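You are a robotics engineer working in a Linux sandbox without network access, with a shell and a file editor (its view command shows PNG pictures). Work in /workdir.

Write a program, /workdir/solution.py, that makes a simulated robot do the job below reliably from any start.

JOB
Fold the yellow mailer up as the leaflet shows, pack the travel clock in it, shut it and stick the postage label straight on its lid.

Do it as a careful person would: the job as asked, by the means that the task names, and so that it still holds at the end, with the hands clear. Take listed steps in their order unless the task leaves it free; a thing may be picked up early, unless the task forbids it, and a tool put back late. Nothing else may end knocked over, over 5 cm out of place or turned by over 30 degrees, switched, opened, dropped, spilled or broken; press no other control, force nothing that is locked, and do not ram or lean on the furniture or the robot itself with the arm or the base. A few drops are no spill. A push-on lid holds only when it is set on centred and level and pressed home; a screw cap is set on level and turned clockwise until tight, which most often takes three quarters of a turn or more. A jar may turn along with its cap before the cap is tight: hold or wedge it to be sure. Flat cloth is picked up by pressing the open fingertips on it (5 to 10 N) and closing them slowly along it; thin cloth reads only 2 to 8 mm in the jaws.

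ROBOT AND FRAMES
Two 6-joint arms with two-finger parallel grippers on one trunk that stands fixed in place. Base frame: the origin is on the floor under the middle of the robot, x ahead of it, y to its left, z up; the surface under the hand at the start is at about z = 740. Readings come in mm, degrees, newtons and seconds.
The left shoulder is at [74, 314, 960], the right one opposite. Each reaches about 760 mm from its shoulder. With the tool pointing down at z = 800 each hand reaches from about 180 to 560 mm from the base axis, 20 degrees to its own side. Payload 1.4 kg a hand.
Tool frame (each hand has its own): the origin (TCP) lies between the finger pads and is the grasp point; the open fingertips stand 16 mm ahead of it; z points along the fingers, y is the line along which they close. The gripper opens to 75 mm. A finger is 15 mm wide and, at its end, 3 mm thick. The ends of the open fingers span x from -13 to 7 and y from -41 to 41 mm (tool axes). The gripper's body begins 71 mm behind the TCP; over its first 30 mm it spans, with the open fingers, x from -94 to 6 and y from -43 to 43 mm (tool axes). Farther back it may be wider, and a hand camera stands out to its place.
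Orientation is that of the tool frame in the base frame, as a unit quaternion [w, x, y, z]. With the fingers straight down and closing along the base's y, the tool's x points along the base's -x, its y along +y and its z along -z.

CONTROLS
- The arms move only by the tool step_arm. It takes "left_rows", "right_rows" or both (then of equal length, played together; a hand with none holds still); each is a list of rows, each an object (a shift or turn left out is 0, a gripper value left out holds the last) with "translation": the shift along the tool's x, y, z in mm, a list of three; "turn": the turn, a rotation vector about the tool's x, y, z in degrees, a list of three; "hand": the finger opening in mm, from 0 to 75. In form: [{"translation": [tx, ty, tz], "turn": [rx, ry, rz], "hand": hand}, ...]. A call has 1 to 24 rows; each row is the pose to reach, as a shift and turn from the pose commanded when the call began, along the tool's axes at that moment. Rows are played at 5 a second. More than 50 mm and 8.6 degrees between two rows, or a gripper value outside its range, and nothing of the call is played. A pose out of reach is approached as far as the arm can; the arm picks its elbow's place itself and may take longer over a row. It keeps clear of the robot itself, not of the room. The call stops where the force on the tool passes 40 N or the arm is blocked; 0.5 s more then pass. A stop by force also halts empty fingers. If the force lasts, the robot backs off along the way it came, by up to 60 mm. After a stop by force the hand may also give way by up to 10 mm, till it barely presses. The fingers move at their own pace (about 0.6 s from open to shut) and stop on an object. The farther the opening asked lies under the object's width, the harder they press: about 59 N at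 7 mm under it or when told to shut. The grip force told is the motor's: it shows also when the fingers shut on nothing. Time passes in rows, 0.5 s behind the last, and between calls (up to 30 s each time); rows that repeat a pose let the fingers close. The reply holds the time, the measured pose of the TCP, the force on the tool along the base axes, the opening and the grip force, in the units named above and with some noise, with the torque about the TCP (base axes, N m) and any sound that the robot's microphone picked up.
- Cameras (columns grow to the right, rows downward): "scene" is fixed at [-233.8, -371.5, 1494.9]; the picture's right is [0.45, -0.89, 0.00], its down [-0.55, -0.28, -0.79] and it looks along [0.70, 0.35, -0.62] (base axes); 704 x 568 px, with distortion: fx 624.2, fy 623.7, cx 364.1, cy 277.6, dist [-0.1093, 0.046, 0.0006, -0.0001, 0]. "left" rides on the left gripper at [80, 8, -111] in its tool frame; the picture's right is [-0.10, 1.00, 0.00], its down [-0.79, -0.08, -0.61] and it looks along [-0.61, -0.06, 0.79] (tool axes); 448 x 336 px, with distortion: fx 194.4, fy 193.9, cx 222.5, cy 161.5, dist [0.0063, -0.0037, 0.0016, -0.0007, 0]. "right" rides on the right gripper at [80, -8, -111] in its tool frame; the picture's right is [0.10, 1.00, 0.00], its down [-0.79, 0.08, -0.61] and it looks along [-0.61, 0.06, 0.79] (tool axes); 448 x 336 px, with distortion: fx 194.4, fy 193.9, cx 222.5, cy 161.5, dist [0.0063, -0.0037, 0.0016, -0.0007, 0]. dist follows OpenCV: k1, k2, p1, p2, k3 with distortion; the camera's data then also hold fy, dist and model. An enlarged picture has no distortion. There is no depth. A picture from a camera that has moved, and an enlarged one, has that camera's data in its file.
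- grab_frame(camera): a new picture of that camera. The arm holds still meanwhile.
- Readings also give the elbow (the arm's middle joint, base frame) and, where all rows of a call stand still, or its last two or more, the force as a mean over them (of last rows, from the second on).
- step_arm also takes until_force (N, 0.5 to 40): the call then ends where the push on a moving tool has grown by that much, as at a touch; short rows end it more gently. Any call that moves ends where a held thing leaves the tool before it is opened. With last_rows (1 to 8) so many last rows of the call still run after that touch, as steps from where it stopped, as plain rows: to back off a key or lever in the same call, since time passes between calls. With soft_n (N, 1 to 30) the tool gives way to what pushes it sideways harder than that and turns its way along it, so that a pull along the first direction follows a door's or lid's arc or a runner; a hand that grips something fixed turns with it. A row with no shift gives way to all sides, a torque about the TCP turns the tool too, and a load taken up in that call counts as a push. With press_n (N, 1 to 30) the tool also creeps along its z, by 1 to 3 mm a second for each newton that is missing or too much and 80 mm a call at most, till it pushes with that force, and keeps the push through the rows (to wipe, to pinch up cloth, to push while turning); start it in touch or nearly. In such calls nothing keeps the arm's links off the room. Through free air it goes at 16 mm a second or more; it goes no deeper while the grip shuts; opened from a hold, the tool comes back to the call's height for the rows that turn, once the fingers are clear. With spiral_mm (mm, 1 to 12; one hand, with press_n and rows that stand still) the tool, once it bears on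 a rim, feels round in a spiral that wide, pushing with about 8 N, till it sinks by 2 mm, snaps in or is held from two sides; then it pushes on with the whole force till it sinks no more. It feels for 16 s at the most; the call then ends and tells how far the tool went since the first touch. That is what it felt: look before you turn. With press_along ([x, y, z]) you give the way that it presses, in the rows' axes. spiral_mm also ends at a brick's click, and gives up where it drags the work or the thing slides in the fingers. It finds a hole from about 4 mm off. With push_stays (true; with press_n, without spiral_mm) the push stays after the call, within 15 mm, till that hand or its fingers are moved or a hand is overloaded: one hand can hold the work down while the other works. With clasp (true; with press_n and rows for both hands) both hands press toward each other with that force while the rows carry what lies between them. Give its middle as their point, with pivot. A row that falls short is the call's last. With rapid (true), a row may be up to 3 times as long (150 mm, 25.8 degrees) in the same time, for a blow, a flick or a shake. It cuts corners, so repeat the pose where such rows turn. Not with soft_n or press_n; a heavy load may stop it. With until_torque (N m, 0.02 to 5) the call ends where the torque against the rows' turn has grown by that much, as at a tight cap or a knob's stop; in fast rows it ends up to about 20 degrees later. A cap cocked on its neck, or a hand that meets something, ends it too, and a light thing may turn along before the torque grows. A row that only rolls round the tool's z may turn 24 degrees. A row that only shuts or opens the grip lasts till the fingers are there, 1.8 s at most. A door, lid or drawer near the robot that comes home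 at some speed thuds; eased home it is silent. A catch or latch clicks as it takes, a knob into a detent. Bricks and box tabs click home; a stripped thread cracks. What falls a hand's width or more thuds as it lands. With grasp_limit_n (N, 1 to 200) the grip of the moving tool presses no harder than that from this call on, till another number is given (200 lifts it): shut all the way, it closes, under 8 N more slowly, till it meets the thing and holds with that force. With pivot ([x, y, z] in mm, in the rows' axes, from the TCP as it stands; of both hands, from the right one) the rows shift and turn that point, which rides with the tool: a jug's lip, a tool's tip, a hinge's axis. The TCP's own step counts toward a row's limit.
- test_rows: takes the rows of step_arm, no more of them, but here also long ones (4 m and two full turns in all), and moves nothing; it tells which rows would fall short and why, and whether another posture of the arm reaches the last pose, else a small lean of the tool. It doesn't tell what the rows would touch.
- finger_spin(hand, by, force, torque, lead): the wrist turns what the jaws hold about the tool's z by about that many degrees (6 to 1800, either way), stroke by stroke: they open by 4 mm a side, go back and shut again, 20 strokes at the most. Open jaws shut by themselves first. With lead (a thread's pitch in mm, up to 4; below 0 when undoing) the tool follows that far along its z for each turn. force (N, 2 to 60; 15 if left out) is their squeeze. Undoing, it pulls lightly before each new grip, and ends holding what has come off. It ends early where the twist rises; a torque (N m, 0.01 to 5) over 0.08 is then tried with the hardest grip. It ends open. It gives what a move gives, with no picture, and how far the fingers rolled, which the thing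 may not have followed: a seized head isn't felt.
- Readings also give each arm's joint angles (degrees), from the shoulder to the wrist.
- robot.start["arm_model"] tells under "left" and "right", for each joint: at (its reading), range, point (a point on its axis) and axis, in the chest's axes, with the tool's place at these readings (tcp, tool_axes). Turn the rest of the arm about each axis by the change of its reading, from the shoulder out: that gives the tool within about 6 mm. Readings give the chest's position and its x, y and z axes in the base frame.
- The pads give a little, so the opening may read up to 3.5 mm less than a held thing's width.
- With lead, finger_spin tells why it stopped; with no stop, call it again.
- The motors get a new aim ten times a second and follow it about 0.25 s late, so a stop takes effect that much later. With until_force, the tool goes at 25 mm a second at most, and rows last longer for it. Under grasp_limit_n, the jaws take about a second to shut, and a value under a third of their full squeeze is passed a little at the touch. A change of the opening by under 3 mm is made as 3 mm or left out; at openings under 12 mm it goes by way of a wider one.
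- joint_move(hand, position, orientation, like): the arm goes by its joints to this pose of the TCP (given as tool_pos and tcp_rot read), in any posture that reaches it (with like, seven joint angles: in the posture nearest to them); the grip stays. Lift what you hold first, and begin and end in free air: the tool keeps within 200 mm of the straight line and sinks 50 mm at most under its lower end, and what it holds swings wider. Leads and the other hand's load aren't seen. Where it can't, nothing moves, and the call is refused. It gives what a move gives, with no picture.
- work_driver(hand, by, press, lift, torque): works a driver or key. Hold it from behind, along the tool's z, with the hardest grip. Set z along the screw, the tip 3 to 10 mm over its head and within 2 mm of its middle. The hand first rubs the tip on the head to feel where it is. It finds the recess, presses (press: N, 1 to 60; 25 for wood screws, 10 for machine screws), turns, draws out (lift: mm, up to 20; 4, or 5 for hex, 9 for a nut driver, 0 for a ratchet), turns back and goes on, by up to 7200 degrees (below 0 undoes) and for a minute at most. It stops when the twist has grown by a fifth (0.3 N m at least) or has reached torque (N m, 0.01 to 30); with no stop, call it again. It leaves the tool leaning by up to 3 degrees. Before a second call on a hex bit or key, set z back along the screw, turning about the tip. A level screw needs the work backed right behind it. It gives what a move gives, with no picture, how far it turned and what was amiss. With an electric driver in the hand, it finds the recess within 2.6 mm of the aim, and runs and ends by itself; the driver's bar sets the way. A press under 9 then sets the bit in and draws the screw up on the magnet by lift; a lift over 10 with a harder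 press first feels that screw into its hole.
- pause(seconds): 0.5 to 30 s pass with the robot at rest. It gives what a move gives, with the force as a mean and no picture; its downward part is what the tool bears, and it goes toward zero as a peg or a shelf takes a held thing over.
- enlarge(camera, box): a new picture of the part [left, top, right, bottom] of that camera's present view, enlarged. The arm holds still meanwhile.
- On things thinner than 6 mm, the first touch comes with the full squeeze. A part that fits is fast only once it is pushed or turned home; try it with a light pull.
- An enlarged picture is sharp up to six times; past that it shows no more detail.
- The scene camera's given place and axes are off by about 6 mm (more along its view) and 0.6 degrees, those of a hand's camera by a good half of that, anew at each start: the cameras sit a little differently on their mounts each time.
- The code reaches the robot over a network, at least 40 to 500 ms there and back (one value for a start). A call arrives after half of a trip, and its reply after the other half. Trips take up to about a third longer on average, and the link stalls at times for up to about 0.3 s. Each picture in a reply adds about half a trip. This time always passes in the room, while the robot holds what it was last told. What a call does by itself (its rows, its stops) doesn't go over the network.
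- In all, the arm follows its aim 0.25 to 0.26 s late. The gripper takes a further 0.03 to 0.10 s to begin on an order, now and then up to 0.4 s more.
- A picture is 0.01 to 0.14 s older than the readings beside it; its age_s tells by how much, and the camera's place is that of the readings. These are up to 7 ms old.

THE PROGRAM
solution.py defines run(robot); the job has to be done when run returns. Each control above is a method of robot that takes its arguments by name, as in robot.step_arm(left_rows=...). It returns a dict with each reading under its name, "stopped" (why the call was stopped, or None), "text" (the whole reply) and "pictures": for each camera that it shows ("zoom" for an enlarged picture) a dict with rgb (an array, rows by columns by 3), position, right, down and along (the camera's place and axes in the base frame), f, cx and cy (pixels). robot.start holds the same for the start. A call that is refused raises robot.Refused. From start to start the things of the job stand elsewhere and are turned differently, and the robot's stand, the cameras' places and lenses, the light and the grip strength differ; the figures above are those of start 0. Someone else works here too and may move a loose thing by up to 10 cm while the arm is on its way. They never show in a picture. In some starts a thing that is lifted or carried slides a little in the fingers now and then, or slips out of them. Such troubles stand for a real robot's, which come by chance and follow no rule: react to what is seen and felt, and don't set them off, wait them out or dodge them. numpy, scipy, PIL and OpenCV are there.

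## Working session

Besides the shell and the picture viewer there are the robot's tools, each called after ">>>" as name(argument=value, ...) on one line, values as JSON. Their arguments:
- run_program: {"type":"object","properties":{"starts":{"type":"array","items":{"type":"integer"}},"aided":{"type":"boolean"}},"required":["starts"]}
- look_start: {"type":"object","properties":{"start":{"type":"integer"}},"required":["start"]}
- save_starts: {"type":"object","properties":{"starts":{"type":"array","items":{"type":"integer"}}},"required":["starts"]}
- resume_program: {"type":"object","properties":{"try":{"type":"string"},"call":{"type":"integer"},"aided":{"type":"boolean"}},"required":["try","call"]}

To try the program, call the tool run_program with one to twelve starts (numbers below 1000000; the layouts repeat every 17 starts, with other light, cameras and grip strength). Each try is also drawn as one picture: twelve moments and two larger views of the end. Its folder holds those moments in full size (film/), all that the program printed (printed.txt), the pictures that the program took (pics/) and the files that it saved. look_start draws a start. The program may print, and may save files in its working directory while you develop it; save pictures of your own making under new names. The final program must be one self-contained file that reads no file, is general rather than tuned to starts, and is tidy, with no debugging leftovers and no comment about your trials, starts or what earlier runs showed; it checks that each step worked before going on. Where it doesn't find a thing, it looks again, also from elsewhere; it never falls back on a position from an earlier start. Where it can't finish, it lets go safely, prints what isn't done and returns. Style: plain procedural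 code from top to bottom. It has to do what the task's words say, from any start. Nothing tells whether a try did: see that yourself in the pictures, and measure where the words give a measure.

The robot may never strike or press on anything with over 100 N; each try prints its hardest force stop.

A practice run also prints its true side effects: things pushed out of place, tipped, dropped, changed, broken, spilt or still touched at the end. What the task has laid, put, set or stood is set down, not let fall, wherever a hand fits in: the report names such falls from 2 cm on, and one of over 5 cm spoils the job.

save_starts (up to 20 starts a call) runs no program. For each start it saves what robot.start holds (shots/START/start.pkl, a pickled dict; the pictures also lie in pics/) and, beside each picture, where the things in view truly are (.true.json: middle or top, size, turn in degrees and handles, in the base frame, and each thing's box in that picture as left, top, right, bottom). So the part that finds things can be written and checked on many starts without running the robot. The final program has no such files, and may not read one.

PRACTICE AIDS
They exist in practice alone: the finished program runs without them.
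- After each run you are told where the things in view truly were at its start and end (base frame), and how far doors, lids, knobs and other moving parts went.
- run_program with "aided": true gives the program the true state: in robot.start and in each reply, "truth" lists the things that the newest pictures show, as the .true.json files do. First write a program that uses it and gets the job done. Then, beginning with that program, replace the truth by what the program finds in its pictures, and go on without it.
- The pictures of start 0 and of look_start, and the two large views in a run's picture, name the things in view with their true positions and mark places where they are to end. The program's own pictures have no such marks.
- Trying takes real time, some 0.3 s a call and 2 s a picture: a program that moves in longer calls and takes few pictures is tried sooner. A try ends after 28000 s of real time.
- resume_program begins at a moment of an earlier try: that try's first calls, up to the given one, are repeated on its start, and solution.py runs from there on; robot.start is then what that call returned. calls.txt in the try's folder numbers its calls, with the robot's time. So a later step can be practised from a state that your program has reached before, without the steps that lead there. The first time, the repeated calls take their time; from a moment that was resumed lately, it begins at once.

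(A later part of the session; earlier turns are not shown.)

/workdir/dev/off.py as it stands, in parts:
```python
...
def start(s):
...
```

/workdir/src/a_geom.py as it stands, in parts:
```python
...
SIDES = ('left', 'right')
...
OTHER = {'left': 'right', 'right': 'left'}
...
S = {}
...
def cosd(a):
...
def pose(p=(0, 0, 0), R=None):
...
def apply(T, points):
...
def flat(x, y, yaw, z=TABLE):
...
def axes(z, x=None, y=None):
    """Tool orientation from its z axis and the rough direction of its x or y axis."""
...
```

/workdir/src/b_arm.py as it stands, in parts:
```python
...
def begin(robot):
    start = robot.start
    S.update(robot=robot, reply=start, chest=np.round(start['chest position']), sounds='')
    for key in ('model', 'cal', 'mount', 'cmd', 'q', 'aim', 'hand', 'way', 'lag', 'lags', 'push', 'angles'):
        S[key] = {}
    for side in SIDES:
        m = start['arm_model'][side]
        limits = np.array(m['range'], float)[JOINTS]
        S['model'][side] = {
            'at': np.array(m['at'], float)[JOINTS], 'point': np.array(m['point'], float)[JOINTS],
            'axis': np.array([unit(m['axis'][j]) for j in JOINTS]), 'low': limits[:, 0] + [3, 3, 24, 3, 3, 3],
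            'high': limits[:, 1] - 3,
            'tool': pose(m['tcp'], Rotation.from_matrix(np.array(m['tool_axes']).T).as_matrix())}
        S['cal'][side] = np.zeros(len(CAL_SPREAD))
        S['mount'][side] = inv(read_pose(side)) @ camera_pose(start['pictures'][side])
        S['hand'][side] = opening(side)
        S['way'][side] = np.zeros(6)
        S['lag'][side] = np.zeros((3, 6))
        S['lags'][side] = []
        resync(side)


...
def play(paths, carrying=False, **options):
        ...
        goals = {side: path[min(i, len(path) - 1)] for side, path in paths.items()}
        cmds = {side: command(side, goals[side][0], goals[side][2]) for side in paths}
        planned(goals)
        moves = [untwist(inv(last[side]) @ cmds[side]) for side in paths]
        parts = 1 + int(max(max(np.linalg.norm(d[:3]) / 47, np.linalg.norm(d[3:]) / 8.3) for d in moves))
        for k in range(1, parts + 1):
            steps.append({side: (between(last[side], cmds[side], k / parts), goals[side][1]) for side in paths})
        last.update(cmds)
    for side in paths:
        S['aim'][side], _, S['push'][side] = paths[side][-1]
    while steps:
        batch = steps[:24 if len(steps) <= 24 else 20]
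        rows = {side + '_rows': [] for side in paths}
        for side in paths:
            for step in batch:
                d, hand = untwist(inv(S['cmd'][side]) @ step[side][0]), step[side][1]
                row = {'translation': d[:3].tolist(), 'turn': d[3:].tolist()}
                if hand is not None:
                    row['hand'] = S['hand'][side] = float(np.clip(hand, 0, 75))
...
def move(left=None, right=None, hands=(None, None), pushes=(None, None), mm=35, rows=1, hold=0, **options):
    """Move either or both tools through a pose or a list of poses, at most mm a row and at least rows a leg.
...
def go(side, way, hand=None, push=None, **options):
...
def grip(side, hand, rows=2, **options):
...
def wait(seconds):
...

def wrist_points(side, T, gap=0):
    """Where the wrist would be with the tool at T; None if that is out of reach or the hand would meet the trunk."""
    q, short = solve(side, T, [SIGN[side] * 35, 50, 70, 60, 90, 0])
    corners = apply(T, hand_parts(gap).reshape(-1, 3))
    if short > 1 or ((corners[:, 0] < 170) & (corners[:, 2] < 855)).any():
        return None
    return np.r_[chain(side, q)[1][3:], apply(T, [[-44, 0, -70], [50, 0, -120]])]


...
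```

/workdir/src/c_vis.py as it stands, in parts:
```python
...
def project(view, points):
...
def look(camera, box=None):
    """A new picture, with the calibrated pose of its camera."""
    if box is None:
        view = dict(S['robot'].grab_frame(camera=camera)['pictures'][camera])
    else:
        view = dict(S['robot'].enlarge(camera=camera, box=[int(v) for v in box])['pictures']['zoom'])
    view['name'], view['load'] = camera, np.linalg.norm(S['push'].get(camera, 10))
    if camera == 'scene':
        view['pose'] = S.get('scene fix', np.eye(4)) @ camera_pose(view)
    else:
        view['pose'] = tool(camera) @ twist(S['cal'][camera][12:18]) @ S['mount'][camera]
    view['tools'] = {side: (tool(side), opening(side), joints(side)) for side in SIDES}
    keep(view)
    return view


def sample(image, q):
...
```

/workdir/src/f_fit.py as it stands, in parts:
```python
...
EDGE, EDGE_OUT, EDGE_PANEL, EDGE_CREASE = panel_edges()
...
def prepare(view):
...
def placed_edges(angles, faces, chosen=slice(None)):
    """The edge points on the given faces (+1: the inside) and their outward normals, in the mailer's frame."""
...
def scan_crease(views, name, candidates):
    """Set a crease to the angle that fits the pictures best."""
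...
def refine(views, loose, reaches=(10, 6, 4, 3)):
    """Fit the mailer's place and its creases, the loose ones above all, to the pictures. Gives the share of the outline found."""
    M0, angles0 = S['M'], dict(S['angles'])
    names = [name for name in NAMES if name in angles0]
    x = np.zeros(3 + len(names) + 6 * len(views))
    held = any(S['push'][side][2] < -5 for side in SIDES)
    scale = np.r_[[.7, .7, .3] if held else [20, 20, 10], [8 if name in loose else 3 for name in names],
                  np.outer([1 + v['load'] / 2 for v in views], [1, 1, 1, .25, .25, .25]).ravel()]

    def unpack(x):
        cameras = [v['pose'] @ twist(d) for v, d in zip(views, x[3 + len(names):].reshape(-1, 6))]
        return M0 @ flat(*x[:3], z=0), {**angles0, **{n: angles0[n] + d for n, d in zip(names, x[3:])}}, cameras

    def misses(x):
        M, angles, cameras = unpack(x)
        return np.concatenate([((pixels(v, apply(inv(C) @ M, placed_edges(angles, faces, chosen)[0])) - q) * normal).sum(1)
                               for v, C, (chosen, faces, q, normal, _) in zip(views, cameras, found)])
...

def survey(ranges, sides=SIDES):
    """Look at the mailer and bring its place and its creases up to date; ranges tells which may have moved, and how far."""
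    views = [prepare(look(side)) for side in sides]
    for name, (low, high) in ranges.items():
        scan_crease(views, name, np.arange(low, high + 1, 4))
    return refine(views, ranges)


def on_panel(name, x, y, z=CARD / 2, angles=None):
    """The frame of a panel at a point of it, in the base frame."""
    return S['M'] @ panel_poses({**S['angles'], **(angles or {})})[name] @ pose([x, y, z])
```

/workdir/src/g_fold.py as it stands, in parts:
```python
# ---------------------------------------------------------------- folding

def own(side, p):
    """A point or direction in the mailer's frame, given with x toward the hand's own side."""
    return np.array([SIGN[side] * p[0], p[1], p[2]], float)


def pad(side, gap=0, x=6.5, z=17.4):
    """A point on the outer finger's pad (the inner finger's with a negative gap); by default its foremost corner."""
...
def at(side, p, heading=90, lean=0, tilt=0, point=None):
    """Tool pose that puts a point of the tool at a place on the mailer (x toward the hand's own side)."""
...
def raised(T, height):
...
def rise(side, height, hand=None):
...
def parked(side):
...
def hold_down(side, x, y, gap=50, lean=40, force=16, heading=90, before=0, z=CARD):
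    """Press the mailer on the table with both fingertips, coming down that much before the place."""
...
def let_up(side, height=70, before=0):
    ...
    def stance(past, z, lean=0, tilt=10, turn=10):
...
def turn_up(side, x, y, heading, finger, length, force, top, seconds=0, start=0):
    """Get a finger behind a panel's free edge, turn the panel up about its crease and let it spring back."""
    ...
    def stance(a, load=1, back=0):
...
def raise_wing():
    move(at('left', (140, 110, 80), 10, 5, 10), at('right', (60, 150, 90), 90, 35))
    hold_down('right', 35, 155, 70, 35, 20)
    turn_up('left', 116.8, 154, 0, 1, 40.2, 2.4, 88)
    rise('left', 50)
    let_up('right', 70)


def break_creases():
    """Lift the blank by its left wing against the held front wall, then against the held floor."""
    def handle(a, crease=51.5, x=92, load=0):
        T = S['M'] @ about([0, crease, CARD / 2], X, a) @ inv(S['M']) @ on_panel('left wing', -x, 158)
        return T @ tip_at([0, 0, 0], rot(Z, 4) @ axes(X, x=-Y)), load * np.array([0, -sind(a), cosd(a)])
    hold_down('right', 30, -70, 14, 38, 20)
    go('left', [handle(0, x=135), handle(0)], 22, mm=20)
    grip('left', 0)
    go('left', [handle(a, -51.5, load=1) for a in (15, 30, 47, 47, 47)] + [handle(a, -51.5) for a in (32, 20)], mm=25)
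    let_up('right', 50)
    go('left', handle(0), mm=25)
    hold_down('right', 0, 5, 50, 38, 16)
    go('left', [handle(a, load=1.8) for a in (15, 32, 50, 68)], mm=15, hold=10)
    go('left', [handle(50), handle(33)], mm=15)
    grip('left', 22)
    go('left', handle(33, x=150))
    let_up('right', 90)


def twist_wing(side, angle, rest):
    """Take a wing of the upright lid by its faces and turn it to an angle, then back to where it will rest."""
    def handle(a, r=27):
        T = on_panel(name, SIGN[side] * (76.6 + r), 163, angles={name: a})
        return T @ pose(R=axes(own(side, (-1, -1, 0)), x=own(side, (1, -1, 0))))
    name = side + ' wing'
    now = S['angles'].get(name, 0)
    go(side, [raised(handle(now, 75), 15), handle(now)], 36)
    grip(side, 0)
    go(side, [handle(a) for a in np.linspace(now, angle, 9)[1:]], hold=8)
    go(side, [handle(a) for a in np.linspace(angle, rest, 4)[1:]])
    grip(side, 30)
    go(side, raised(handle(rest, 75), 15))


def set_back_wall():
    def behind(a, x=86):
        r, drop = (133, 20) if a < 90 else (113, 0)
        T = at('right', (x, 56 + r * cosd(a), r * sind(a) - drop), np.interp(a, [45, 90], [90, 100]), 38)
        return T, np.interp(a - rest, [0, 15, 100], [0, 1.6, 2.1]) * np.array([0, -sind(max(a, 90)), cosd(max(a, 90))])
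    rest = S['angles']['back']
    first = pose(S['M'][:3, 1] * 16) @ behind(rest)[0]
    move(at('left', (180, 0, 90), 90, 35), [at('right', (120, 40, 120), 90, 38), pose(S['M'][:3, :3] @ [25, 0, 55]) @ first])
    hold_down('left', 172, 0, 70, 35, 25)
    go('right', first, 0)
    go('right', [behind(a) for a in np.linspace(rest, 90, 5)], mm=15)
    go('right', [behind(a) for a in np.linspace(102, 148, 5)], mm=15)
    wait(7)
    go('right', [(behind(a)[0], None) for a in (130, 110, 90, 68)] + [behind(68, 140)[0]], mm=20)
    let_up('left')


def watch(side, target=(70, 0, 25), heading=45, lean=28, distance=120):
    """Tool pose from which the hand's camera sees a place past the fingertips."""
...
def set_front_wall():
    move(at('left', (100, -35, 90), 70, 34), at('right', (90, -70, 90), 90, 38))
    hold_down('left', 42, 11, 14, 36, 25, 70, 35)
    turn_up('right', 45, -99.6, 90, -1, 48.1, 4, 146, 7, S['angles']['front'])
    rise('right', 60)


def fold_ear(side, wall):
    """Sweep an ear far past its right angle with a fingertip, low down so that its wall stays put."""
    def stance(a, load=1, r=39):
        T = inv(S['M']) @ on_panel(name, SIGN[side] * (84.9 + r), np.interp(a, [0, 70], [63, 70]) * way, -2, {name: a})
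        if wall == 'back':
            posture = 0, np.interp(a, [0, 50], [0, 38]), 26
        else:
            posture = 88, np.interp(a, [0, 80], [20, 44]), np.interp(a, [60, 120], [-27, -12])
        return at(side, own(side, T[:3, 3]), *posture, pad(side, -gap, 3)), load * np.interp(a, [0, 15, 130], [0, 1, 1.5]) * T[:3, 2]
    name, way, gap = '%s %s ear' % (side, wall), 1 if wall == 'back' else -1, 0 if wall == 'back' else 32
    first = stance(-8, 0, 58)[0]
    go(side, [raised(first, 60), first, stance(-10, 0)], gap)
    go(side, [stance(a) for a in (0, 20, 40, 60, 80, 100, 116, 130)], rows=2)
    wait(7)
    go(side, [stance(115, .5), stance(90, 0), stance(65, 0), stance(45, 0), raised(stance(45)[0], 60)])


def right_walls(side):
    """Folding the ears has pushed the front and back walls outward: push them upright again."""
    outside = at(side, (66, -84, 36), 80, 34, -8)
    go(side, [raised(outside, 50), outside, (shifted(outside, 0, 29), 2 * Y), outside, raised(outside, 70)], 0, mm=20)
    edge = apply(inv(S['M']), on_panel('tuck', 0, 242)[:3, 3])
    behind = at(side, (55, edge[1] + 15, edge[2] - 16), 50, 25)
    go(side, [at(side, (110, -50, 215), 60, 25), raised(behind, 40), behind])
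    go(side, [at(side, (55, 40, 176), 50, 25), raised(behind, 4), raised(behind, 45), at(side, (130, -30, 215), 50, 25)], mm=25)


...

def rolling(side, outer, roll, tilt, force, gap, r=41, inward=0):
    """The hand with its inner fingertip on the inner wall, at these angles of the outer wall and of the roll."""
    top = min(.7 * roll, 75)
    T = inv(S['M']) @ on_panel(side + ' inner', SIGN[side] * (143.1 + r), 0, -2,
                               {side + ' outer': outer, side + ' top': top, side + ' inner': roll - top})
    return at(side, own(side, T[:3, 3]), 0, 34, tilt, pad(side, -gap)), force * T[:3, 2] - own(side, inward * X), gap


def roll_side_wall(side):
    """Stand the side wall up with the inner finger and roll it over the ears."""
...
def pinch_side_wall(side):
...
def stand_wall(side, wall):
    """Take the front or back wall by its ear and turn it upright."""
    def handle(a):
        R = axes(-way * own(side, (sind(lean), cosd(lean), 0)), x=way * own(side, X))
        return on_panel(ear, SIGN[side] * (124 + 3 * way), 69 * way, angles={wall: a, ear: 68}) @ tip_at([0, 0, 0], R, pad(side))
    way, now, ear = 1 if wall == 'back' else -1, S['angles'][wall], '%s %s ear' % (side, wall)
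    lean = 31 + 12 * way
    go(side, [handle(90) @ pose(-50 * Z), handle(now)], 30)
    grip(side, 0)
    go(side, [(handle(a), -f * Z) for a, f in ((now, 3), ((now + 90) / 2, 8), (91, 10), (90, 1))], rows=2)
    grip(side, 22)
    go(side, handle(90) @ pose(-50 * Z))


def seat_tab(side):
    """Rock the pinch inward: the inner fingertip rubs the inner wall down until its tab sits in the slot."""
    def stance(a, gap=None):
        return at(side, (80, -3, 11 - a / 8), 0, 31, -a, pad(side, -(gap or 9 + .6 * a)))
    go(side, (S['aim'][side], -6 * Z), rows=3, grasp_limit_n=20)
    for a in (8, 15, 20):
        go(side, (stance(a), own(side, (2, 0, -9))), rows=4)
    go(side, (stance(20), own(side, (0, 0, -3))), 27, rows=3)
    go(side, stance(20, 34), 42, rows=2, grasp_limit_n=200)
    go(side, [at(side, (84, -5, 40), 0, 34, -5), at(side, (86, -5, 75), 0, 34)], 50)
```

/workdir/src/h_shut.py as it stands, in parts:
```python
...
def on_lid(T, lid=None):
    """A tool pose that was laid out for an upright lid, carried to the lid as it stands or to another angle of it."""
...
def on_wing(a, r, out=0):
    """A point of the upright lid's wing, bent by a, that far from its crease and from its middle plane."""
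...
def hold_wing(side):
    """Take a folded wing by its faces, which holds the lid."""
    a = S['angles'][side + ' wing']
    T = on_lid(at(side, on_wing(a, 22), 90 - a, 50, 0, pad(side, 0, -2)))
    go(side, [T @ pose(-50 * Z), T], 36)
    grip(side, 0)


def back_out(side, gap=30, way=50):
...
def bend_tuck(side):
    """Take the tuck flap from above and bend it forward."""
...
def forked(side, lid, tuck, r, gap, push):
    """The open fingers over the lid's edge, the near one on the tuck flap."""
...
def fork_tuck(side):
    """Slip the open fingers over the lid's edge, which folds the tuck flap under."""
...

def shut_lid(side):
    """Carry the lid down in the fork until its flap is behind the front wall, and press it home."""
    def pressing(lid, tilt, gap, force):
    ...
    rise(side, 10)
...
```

>>> resume_program(try="067_start8", call=333, aided=true)

```text
start 8: the program crashed; ended at 624 s after 24 calls; force stops 0; side effects: lp label is still touched; picture: runs/068_start8/film.png
truly, at the start (base frame, mm): yellow mailer middle [394.0, 2.0, 741.0], turned -104.0 degrees; travel clock middle [454.0, 381.0, 752.0], turned -168.0 degrees; yellow mailer inside top [398.0, 1.0, 743.0], turned -104.0 degrees; postage label middle [493.0, -245.0, 815.0], turned -107.0 degrees; yellow mailer right inner wall middle [353.0, -159.0, 741.0], turned to 0.0 degrees (shut 90.0, open 0.0); yellow mailer right wall top middle [360.0, -134.0, 741.0], turned to 0.0 degrees (shut 90.0, open 0.0); yellow mailer right front ear middle [296.0, -84.0, 741.0], turned to -0.0 degrees (shut 90.0, open 0.0); yellow mailer right outer wall middle [367.0, -107.0, 741.0], turned to -0.0 degrees (shut 90.0, open 0.0); yellow mailer right back ear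 middle [440.0, -120.0, 741.0], turned to 0.0 degrees (shut 90.0, open 0.0); yellow mailer front wall middle [321.0, 20.0, 741.0], turned to 0.0 degrees (shut 90.0, open 0.0); yellow mailer back wall middle [467.0, -17.0, 741.0], turned to -0.0 degrees (shut 90.0, open 0.0); yellow mailer right lid wing middle [517.0, -126.0, 741.0], turned to 0.0 degrees (shut 90.0, open 0.0); label feeder middle [532.0, -257.0, 777.0], turned -107.0 degrees; yellow mailer lid middle [539.0, -35.0, 741.0], turned to -0.0 degrees (shut 90.0, open 0.0); yellow mailer left front ear middle [348.0, 124.0, 741.0], turned to -0.0 degrees (shut 90.0, open 0.0); yellow mailer left outer wall middle [422.0, 111.0, 741.0], turned to -0.0 degrees (shut 90.0, open 0.0)
truly, at the end (base frame, mm): yellow mailer middle [362.0, 49.0, 741.0], turned -90.0 degrees; travel clock middle [454.0, 381.0, 752.0], turned -168.0 degrees; postage label middle [358.0, 36.0, 790.0], turned -90.0 degrees; yellow mailer lid middle [363.0, 49.0, 787.0], turned to 91.3 degrees (shut 90.0, open 0.0); yellow mailer front wall middle [310.0, 48.0, 765.0], turned to 89.2 degrees (shut 90.0, open 0.0); yellow mailer tuck flap middle [313.0, 48.0, 764.0], turned to 88.1 degrees (shut 90.0, open 0.0); yellow mailer back wall middle [413.0, 49.0, 766.0], turned to 91.3 degrees (shut 90.0, open 0.0); yellow mailer right lid wing middle [363.0, -29.0, 770.0], turned to 88.7 degrees (shut 90.0, open 0.0); yellow mailer right wall top middle [363.0, -37.0, 790.0], turned to 76.5 degrees (shut 90.0, open 0.0); yellow mailer left lid wing middle [362.0, 126.0, 770.0], turned to 88.6 degrees (shut 90.0, open 0.0); yellow mailer left wall top middle [362.0, 134.0, 789.0], turned to 94.1 degrees (shut 90.0, open 0.0); yellow mailer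 right inner wall middle [363.0, -33.0, 768.0], turned to 102.4 degrees (shut 90.0, open 0.0); yellow mailer left inner wall middle [362.0, 130.0, 766.0], turned to 85.0 degrees (shut 90.0, open 0.0); yellow mailer right outer wall middle [363.0, -40.0, 766.0], turned to 89.6 degrees (shut 90.0, open 0.0); yellow mailer right front ear middle [333.0, -37.0, 764.0], turned to 89.4 degrees (shut 90.0, open 0.0); yellow mailer left outer wall middle [362.0, 137.0, 766.0], turned to 89.4 degrees (shut 90.0, open 0.0)
truly, parts that move: yellow mailer right inner wall turns from 90 (shut) to 0 (open) degrees: 0 at the start, 0 to 102.4 on the way, 102.4 at the end; yellow mailer right wall top turns from 90 (shut) to 0 (open) degrees: 0 at the start, 0 to 76.5 on the way, 76.5 at the end; yellow mailer right front ear turns from 90 (shut) to 0 (open) degrees: -0 at the start, -0 to 89.4 on the way, 89.4 at the end; yellow mailer right outer wall turns from 90 (shut) to 0 (open) degrees: -0 at the start, -0 to 89.6 on the way, 89.6 at the end; yellow mailer right back ear turns from 90 (shut) to 0 (open) degrees: 0 at the start, 0 to 0 on the way, 0 at the end; yellow mailer front wall turns from 90 (shut) to 0 (open) degrees: 0 at the start, 0 to 89.2 on the way, 89.2 at the end; yellow mailer back wall turns from 90 (shut) to 0 (open) degrees: -0 at the start, -0 to 91.4 on the way, 91.3 at the end; yellow mailer right lid wing turns from 90 (shut) to 0 (open) degrees: 0 at the start, 0 to 88.7 on the way, 88.7 at the end
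stopped
```

```bash
cd /workdir && ./nt; ./show - all 317-999 4 400
```

```text
runs/068_start8
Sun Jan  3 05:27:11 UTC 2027
#334 t603 L(64 109 116) e(-2 -1 -4) f(0 0 1) o75.1 R(298 117 155) e(-3 4 3) f(1 0 0) o0.3  M 364 49 741 y-90 t0 | F=89 B=91 L=91 T=88 lo=89 lt=94 li=85 lw=89 ro=90 rt=76 ri=102 
#337 t606 L(-45 16 169) e(0 -1 -1) f(1 0 0) o75.1   
  fit 0.96/121 d(6.0 -4.7 0.1) F=91/89 B=90/91 L=90/91 T=90/ lo=92/89 lt=77/94 li=102/85 lfe=90/ lbe=90/ lw=82/89 ro=92/90 rt=78/76 ri=102/102 rfe=90/ rbe=90/ rw=82/
== survey 338 0.9586776859504132
#339 t609 L(-52 21 169) e(-1 -1 -1) f(1 0 0) o75.1 R(14 -13 104) e(-1 -1 -2) f(1 -1 0) o0.3   
   label ([367.0, 36.0, 826.0], -90.0, 39, [800.0, 852.0])
hover 340
#341 t611 R(12 -12 94) e(-3 -1 1) f(1 -1 0) o0.3   !rlabel=6
   label ([368.0, 38.0, 817.0], -90.0, 38, [791.0, 842.0])
#343 t612 R(12 -19 84) e(-3 -1 0) f(1 -1 0) o0.3   !rlabel=5
   label ([365.0, 37.0, 811.0], -90.0, 28, [790.0, 831.0])
#345 t614 R(13 -25 70) e(-2 -1 0) f(1 -1 0) o0.3   !rlabel=0
   label ([362.0, 37.0, 804.0], -90.0, 17, [790.0, 818.0])
#347 t615 R(13 -27 59) e(-2 -1 0) f(1 -1 0) o0.3   !rlabel=0
   label ([361.0, 37.0, 798.0], -90.0, 1, [790.0, 806.0])
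#349 t617 L(13 16 60) e(-3 -2 -4) f(1 0 1) o29.6   !llabel=0
#350 t618 L(11 15 56) e(-5 -3 0) f(2 1 -8) o29.6   !llabel=0
   label ([361.0, 36.0, 798.0], -90.0, 3, [789.0, 806.0])
held 350
#351 t620 R(14 -21 66) e(-1 1 2) f(1 -1 0) o14.2   !rlabel=0
   label ([365.0, 36.0, 800.0], -90.0, 3, [788.0, 813.0])
#353 t621 R(14 -30 66) e(-1 -1 1) f(1 0 0) o14.2  M 362 48 741 y-90 t0 | rfe=89 rw=89 !rlabel=1
   label ([360.0, 36.0, 795.0], -90.0, 3, [788.0, 803.0])
#355 t622 R(13 -43 65) e(-2 -1 1) f(1 0 0) o14.2  M 362 49 741 y-90 t0 |  !rlabel=1
   label ([358.0, 36.0, 792.0], -90.0, 3, [788.0, 796.0])
#357 t624 R(12 -64 67) e(-3 8 2) f(2 -5 1) o14.2  |   right hand out of reach, approached as far as the arm can: row 7 (row 7: the arm would meet the robot's body; short by 3.0 mm and 0.0 degrees)
stopped
```

View /workdir/pics/m.png

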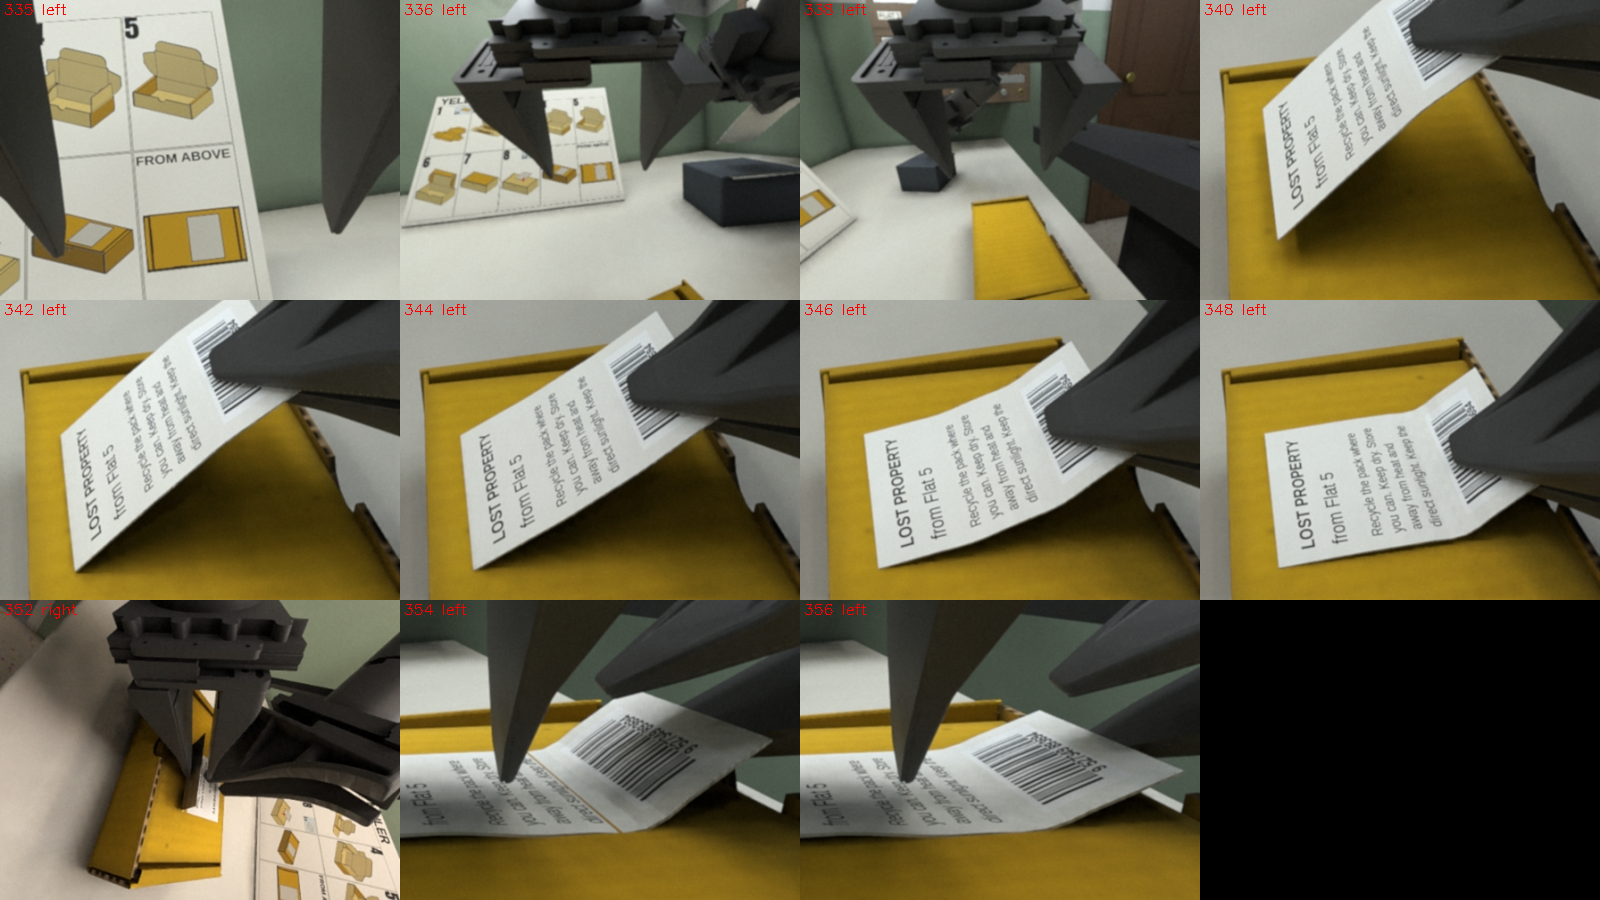

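```bash
cd /workdir && for r in 027 036 039 045 056 057 059 060; do echo "## $r"; awk '/^def dry\(/{f=1;n=0} f{n++; if(n>3) print}' runs/${r}_start8/solution.py | grep -v "DEV\[" | cut -c1-220; done
```

```text
## 027
## 036
    dev_begin(robot,('027_start8','placed'))
    S['angles']={}
    raise_wing()
    survey({'left wing':(0,80)}); dry(left_wing=47)
    checkpoint('wing')
    if S['angles']['left wing']<30: return
    break_creases()
    survey({'back':(0,80),'front':(0,60),'lid':(-8,20),'left wing':(20,70)}); dry(back=34,front=22)
    checkpoint('lid')
    if S['angles']['back']<22 or S['angles']['front']<12: return
    set_front_wall()
    survey({'front':(0,96)})
    checkpoint('front')
    set_back_wall()
    survey({'back':(50,96),'lid':(-8,20),'left wing':(20,70),'right wing':(-8,20)})
    checkpoint('back')
## 039
def run(robot):
    dev_begin(robot,('036_start8','lid'))
    set_back_wall(); dry(B=80,L=7)
    move(watch('left'),watch('right'))
    survey({'back':(50,96),'lid':(-8,20),'left wing':(20,70),'right wing':(-8,20)})
    checkpoint('back')
    set_front_wall(); dry(F=80)
    go('right',watch('right'))
    survey({'front':(0,96)})
    checkpoint('front')
    fold_ear('right','front'); dry(rfe=75)
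    fold_ear('right','back'); dry(rbe=75)
    let_up('left',70,30)
    move(watch('left'),watch('right'))
    survey({s+' '+w+' ear':(0,100) for s in ['right'] for w in ('front','back')})
    hold_down('right',45,-12,30,32,20)
    fold_ear('left','front'); dry(lfe=75)
    fold_ear('left','back'); dry(lbe=75)
    go('left',watch('left'))
    survey({s+' '+w+' ear':(0,100) for s in ['left'] for w in ('front','back')})
    checkpoint('ears')
    raise_side_wall('left'); dry(lo=50)
    go('left',at('left',(170,-40,110),40,10))
    survey({'left outer':(0,90),'left top':(0,30)})
    checkpoint('side')
## 045
def ear(side,w):
    fold_ear(side,w); dry(**{side[0]+w[0]+'e':77})
    go(side,watch(side,(95,0,25),60),75)
    survey({side+' '+w+' ear':(0,100)},[side])
    if S['angles'][side+' '+w+' ear']<55: raise SystemExit
def both(r={}):
    move(watch('left'),watch('right'),hands=(75,75))
    survey(r)
def run(robot):
    dev_begin(robot,('039_start8','front'))
    let_up('left',70,30)
    both({'front':(0,96)})
    checkpoint('front')
    go('left',watch('left',(95,0,25),60))
    hold_down('right',45,-12,30,32,20,80,10)
    twist_wing('left',-25,5); dry(lw=5)
    go('left',watch('left',(95,30,60),45),75); survey({'left wing':(-20,60)},['left'])
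    ear('left','front'); ear('left','back')
    let_up('right')
    go('right',watch('right',(95,0,25),60))
    hold_down('left',45,-12,30,32,20,80,10)
    ear('right','front'); ear('right','back')
    checkpoint('ears')
    raise_side_wall('right'); dry(ro=45)
    go('right',watch('right',(120,0,35),30),75)
    survey({'right outer':(0,90)},['right'])
    right_walls('right')
    checkpoint('side')
    roll_side_wall('right')
    checkpoint('roll')
    let_up('left',55)
    draw_walls('left')
    checkpoint('drawn')
    lock_side_wall('right')
    checkpoint('pinch')
    let_up('left',40)
    grip('right',40)
    rise('right',60)
    look('right')
## 056
def both(r={}):
    move(watch('left'),watch('right'),hands=(75,75))
    survey(r)
def setside(s,o,t,i): S['angles'].update({s+' outer':o,s+' top':t,s+' inner':i,s+' front ear':90,s+' back ear':90})
def run(robot):
    dev_begin(robot,('053_start8','roll'))
    stand_wall('left','front'); stand_wall('left','back')
    S['angles'].update(front=82,back=82,lid=7)
    pinch_side_wall('right'); setside('right',90,70,110)
    stand_wall('left','front'); stand_wall('left','back')
    S['angles'].update(front=88,back=88)
    go('left',watch('left',(110,0,25),60)); grip('left',75)
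    survey({'front':(70,92),'back':(70,92)},['left'])
    checkpoint('stood')
    seat_tab('right'); setside('right',90,80,100)
    both()
    checkpoint('right')
## 057
def both(r={}):
    move(watch('left'),watch('right'),hands=(75,75))
    survey(r)
def setside(s,o,t,i): S['angles'].update({s+' outer':o,s+' top':t,s+' inner':i,s+' front ear':90,s+' back ear':90})
def run(robot):
    dev_begin(robot,('056_start8','stood'))
    seat_tab('right'); setside('right',90,85,95)
    both()
    checkpoint('right')
## 059
def both(r={}):
    move(watch('left'),watch('right'),hands=(75,75))
    survey(r)
def setside(s,o,t,i): S['angles'].update({s+' outer':o,s+' top':t,s+' inner':i,s+' front ear':90,s+' back ear':90})
def run(robot):
    dev_begin(robot,('057_start8','right'))
    setside('right',90,77,102)
    go('left',at('left',(170,0,90),10,10,10))
    hold_down('right',45,-13,20,30,20,82,8)
    fold_ear('left','back'); fold_ear('left','front'); S['angles'].update({'left front ear':80,'left back ear':80})
    raise_side_wall('left'); S['angles'].update({'left outer':43,'left top':3,'left inner':3})
    roll_side_wall('left'); setside('left',88,65,70)
    let_up('right',52); go('right',parked('right'))
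    checkpoint('roll')
    pinch_side_wall('left'); setside('left',90,70,110)
    seat_tab('left'); setside('left',90,77,102)
    both()
    checkpoint('box')
## 060
def both(r={}):
    move(watch('left'),watch('right'),hands=(75,75))
    survey(r)
def setside(s,o,t,i): S['angles'].update({s+' outer':o,s+' top':t,s+' inner':i,s+' front ear':90,s+' back ear':90})
def run(robot):
    dev_begin(robot,('059_start8','roll'))
    T,f,g=rolling('left',88,135,10,1,45)
    go('left',[(T,f+own('left',(-2,0,-2)),g),(T,f,g)],rows=3)
    pinch_side_wall('left'); setside('left',90,70,110)
    seat_tab('left'); setside('left',90,77,102)
    both()
```

```bash
cd /workdir && cp -r src src_bak1 && python3 - <<'E'
import re
# ---- arms: count clicks
s=open('src/b_arm.py').read()
s=s.replace("chest=np.round(start['chest position']), sounds='')","chest=np.round(start['chest position']), clicks=0)")
s=s.replace("""        for side in paths:
            S['cmd'][side] = batch[-1][side][0]
""","""        S['clicks'] += 'click' in S['reply']['text']
        for side in paths:
            S['cmd'][side] = batch[-1][side][0]
""").replace("float)\n\n\n\ndef wrist_points","float)\n\n\ndef wrist_points")
open('src/b_arm.py','w').write(s)

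s=open('src/f_fit.py').read()
a=s.index("def survey"); b=s.index("def on_panel")
s=s[:a]+'''def relocate(views):
    """Search a wide area for the mailer in its known shape."""
    points = placed_edges(S['angles'], np.zeros(len(EDGE)))[0][::5]
    shifts = np.array([(x, y, 0) for x in range(-150, 151, 6) for y in range(-150, 151, 6)])
    votes = [cv2.GaussianBlur(np.where(v['hands'], .7, v['yellow']).astype(np.float32), (0, 0), 3) for v in views]
    best = (0, S['M'])
    for turn in range(-48, 49, 6):
        M = S['M'] @ flat(0, 0, turn, 0)
        score = sum(sample(vote, project(v, apply(M, points) + shifts[:, None])).mean(1) for v, vote in zip(views, votes))
        best = max(best, (score.max(), pose(shifts[score.argmax()]) @ M), key=lambda b: b[0])
    S['M'] = best[1]


def survey(ranges):
    """Look at the mailer and bring its place and its creases up to date; ranges tells which may have moved, and how far.

    Gives the share of its outline that was found."""
    views = [prepare(look(side)) for side in SIDES]
    M, angles, results = S['M'], S['angles'], []
    for wide in (False, True):
        S['M'], S['angles'] = M, dict(angles)
        if wide:
            relocate(views)
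        refine(views, (), (16, 10, 6))
        for name, (low, high) in ranges.items():
            scan_crease(views, name, np.arange(low, high + 1, 4))
        results.append((refine(views, ranges), S['M'], S['angles']))
        if results[-1][0] > .8:
            break
    share, S['M'], S['angles'] = max(results, key=lambda r: r[0])
    return share


'''+s[b:]
s=s.replace("""    held = any(S['push'][side][2] < -5 for side in SIDES)
    scale = np.r_[[.7, .7, .3] if held else [20, 20, 10], [8 if name in loose else 3 for name in names],
                  np.outer([1 + v['load'] / 2 for v in views], [1, 1, 1, .25, .25, .25]).ravel()]
""","""    scale = np.r_[20, 20, 10, [8 if name in loose else 3 for name in names], [1, 1, 1, .25, .25, .25] * len(views)]
""")
open('src/f_fit.py','w').write(s)
s=open('src/c_vis.py').read()
s=s.replace("view['name'], view['load'] = camera, np.linalg.norm(S['push'].get(camera, 10))","view['name'] = camera").replace("S.get('scene fix', np.eye(4)) @ ","")
open('src/c_vis.py','w').write(s)

s=open('src/g_fold.py').read()
s=s.replace("# ---------------------------------------------------------------- folding\n","# ---------------------------------------------------------------- folding\n\n# A crease springs back the less, the longer it is held.\nSET_TIME = 15\n\n")
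s=s.replace("wait(7)","wait(SET_TIME)").replace("146, 7, S","146, SET_TIME, S")
s=s.replace("""    let_up('right', 70)


def break""","""    let_up('right', 70)
    S['angles']['left wing'] = 45


def break""")
s=s.replace("""    hold_down('right', 30, -70, 14, 38, 20)
""","""    move(raised(handle(0, x=150), 40), at('right', (60, -70, 90), 90, 38))
    hold_down('right', 30, -70, 14, 38, 20)
""")
s=s.replace("    let_up('right', 90)\n","    let_up('right', 90)\n    rise('left', 50)\n    S['angles'].update(front=20, back=34)\n")
s=s.replace("""    go(side, raised(handle(rest, 75), 15))
""","""    go(side, raised(handle(rest, 75), 15))
    S['angles'][name] = rest
""")
s=s.replace("    let_up('left')\n","    let_up('left')\n    S['angles']['back'] = 82\n")
s=s.replace("""    rise('right', 60)


def fold_ear""","""    rise('right', 60)
    go('right', parked('right'))
    let_up('left', 70, 30)
    S['angles']['front'] = 82


def hold_floor(side):
    \"\"\"Press on the floor between the front and back walls, and make room for it with the other hand.\"\"\"
    go(OTHER[side], at(OTHER[side], (160, -25, 110), 45, 20))
    hold_down(side, 45, -12, 24, 31, 20, 81, 9)


def fold_ear""")
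s=s.replace("raised(stance(45)[0], 60)])\n","raised(stance(45)[0], 60)])\n    S['angles'][name] = 83\n")
a=s.index("def right_walls"); b=s.index("def rolling")
s=s[:a]+'''def fold_ears(side):
    hold_floor(OTHER[side])
    if S['angles'][side + ' wing'] > 22:
        twist_wing(side, -25, 5)
    for wall in ('front', 'back'):
        if S['angles']['%s %s ear' % (side, wall)] < 72:
            go(side, at(side, (150, -25, 105), 50, 20))
            fold_ear(side, wall)
    go(side, watch(side, (95, 0, 25), 60))
    let_up(OTHER[side])


def raise_side_wall(side):
    hold_floor(OTHER[side])
    turn_up(side, 193, 0, 0, 1, 104.5, 1.1, 95)
    rise(side, 60)
    let_up(OTHER[side])
    S['angles'].update({side + ' outer': 43, side + ' top': 3, side + ' inner': 3})


'''+s[b:]
s=s.replace("""    def handle(a):
        R = axes(-way""","""    def handle(a, bend=70):
        R = axes(-way""").replace("ear: 68}","ear: bend}")
s=s.replace("""(91, 10), (90, 1))], rows=2)
    grip(side, 22)
    go(side, handle(90) @ pose(-50 * Z))
""","""(91, 10), (90, 1))] + [handle(90, 86)], rows=2)
    grip(side, 22)
    go(side, handle(90, 80) @ pose(-50 * Z))
    S['angles'][wall] = max(now, 82)
""")
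a=s.index("def seat_tab")
s=s[:a]+'''def seating(side, a, gap=None):
    return at(side, (80, -3, 11 - a / 8), 0, 31, -a, pad(side, -(gap or 9 + .6 * a)))


def seat_tab(side):
    """Rock the pinch inward: the inner fingertip rubs the inner wall down until its tab sits in the slot."""
    go(side, (S['aim'][side], -6 * Z), rows=3, grasp_limit_n=20)
    for a in (8, 15, 20):
        go(side, (seating(side, a), own(side, (2, 0, -9))), rows=4)


def lock_side_wall(side):
    """Roll a side wall over the ears and seat its tab; the other hand stands the front and back walls up if they are still loose."""
    other, clicks = OTHER[side], S['clicks']
    loose = [wall for wall in ('front', 'back') if S['angles'][other + ' outer'] < 20]
    hold_floor(other)
    roll_side_wall(side)
    let_up(other, 52)
    for wall in loose:
        stand_wall(other, wall)
    go(other, parked(other))
    pinch_side_wall(side)
    for _ in range(3):
        for wall in loose:
            stand_wall(other, wall)
        go(other, parked(other))
        seat_tab(side)
        if S['clicks'] > clicks:
            break
        go(side, (seating(side, 0), -6 * Z), rows=4, grasp_limit_n=30)
    go(side, (S['aim'][side], -3 * Z), 27, rows=3)
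    go(side, seating(side, 20, 34), 42, rows=2, grasp_limit_n=200)
    go(side, [at(side, (84, -5, 40), 0, 34, -5), at(side, (86, -5, 75), 0, 34)], 50)
    S['angles'].update({side + name: 90 for name in (' outer', ' top', ' inner', ' front ear', ' back ear')}, front=89, back=89)
'''
open('src/g_fold.py','w').write(s)

s=open('src/h_shut.py').read()
s=s.replace("wait(7)","wait(SET_TIME)")
a=s.index("def shut_lid")
s=s[:a]+'''def lower_lid(side):
    """Carry the lid down in the fork until its flap is behind the front wall, and press it home."""
    def pressing(lid, tilt, gap, force):
        return on_lid(at(side, (15, 53, 125), 90, 32, lid + tilt, pad(side, gap)), lid), -force * np.array([0, cosd(lid), 1]), gap
    for angles in ((20, 30), (40,), (50,), (60,), (68,), (74,)):
        go(side, [forked(side, a, 122, 29, 27, np.interp(a, [30, 40, 50, 62], [4, 7, 7, 3.5])) for a in angles], mm=7)
    go(side, [pressing(*p) for p in ((79, -44, 27, 3.5), (82, -35, 31, 3.5), (85, -25, 36, 3.5), (88, -12, 40, 4))], rows=4)
    go(side, [pressing(90, 0, 40, force) for force in (5, 12, 5, 0)], rows=3)
    rise(side, 70)


def shut_lid():
    move(parked('left'), parked('right'))
    hold_wing('left')
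    go('right', at('right', (80, 20, 230), 90, 40))
    bend_tuck('right')
    go('right', at('right', (25, -10, 215), 90, 35, -10))
    fork_tuck('right')
    back_out('left')
    go('left', parked('left'))
    lower_lid('right')
    S['angles'].update({name: 90 for name in ('lid', 'tuck', 'left wing', 'right wing')})
'''
s=s.replace("""    a = S['angles'][side + ' wing']
    T = on_lid(at(side, on_wing(a, 22), 90 - a, 50, 0, pad(side, 0, -2)))""","""    T = on_lid(at(side, on_wing(88, 22), 2, 50, 0, pad(side, 0, -2)))""")
open('src/h_shut.py','w').write(s)
E
grep -h "cal \|found\|^left \|^right " runs/00[4-9]*/notes.txt | cut -c1-160 | head -20; ls runs | head -30 | tr '\n' ' '
```

```text
left 8 [(array([[-0.23, -0.11],
right 8 [(array([[-0.26, -0.15],
cal 118 163 [331.62   4.33 740.  ] -76.01758312582679 {'left': array([-1.18, -0.02,  0.92,  3.02, -2.12, -1.55,  2.73,  2.08,  0.09,  0.49, -0.66,  0.17,  2.32,
CHECKPOINT cal call 43
left 8 [(array([[-0.25, -0.09],
right 8 [(array([[-0.27, -0.16],
cal 111 163 [386.63  -7.4  740.  ] -104.73056237448408 {'left': array([ 0.43, -0.67,  1.06,  1.11,  0.16,  2.77,  5.2 , -3.21,  1.2 ,  0.21, -0.52, -0.07, -0.17
CHECKPOINT cal call 43
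left 5 [(array([[-0.27, -0.11],
right 8 [(array([[-0.32, -0.17],
cal 234 145 [418.8  -51.55 740.  ] -87.80590869817246 {'left': array([-0.5 , -0.29, -1.79,  7.01,  0.24,  0.95,  7.32, -0.22, -4.25,  0.67, -0.55,  0.08, -2.42,
CHECKPOINT cal call 43
002_start0 003_start4 004_start4 005_start16 005_start8 005_start9 006_start16 007_start16 008_start16 009_start16 010_start16 011_start8 012_start8 013_start8 014_start8 015_start8 016_start8 017_start8 018_start8 019_start8 020_start8 021_start8 022_start8 023_start8 024_start8 025_start8 026_start16 027_start8 028_start8 029_start8 
```

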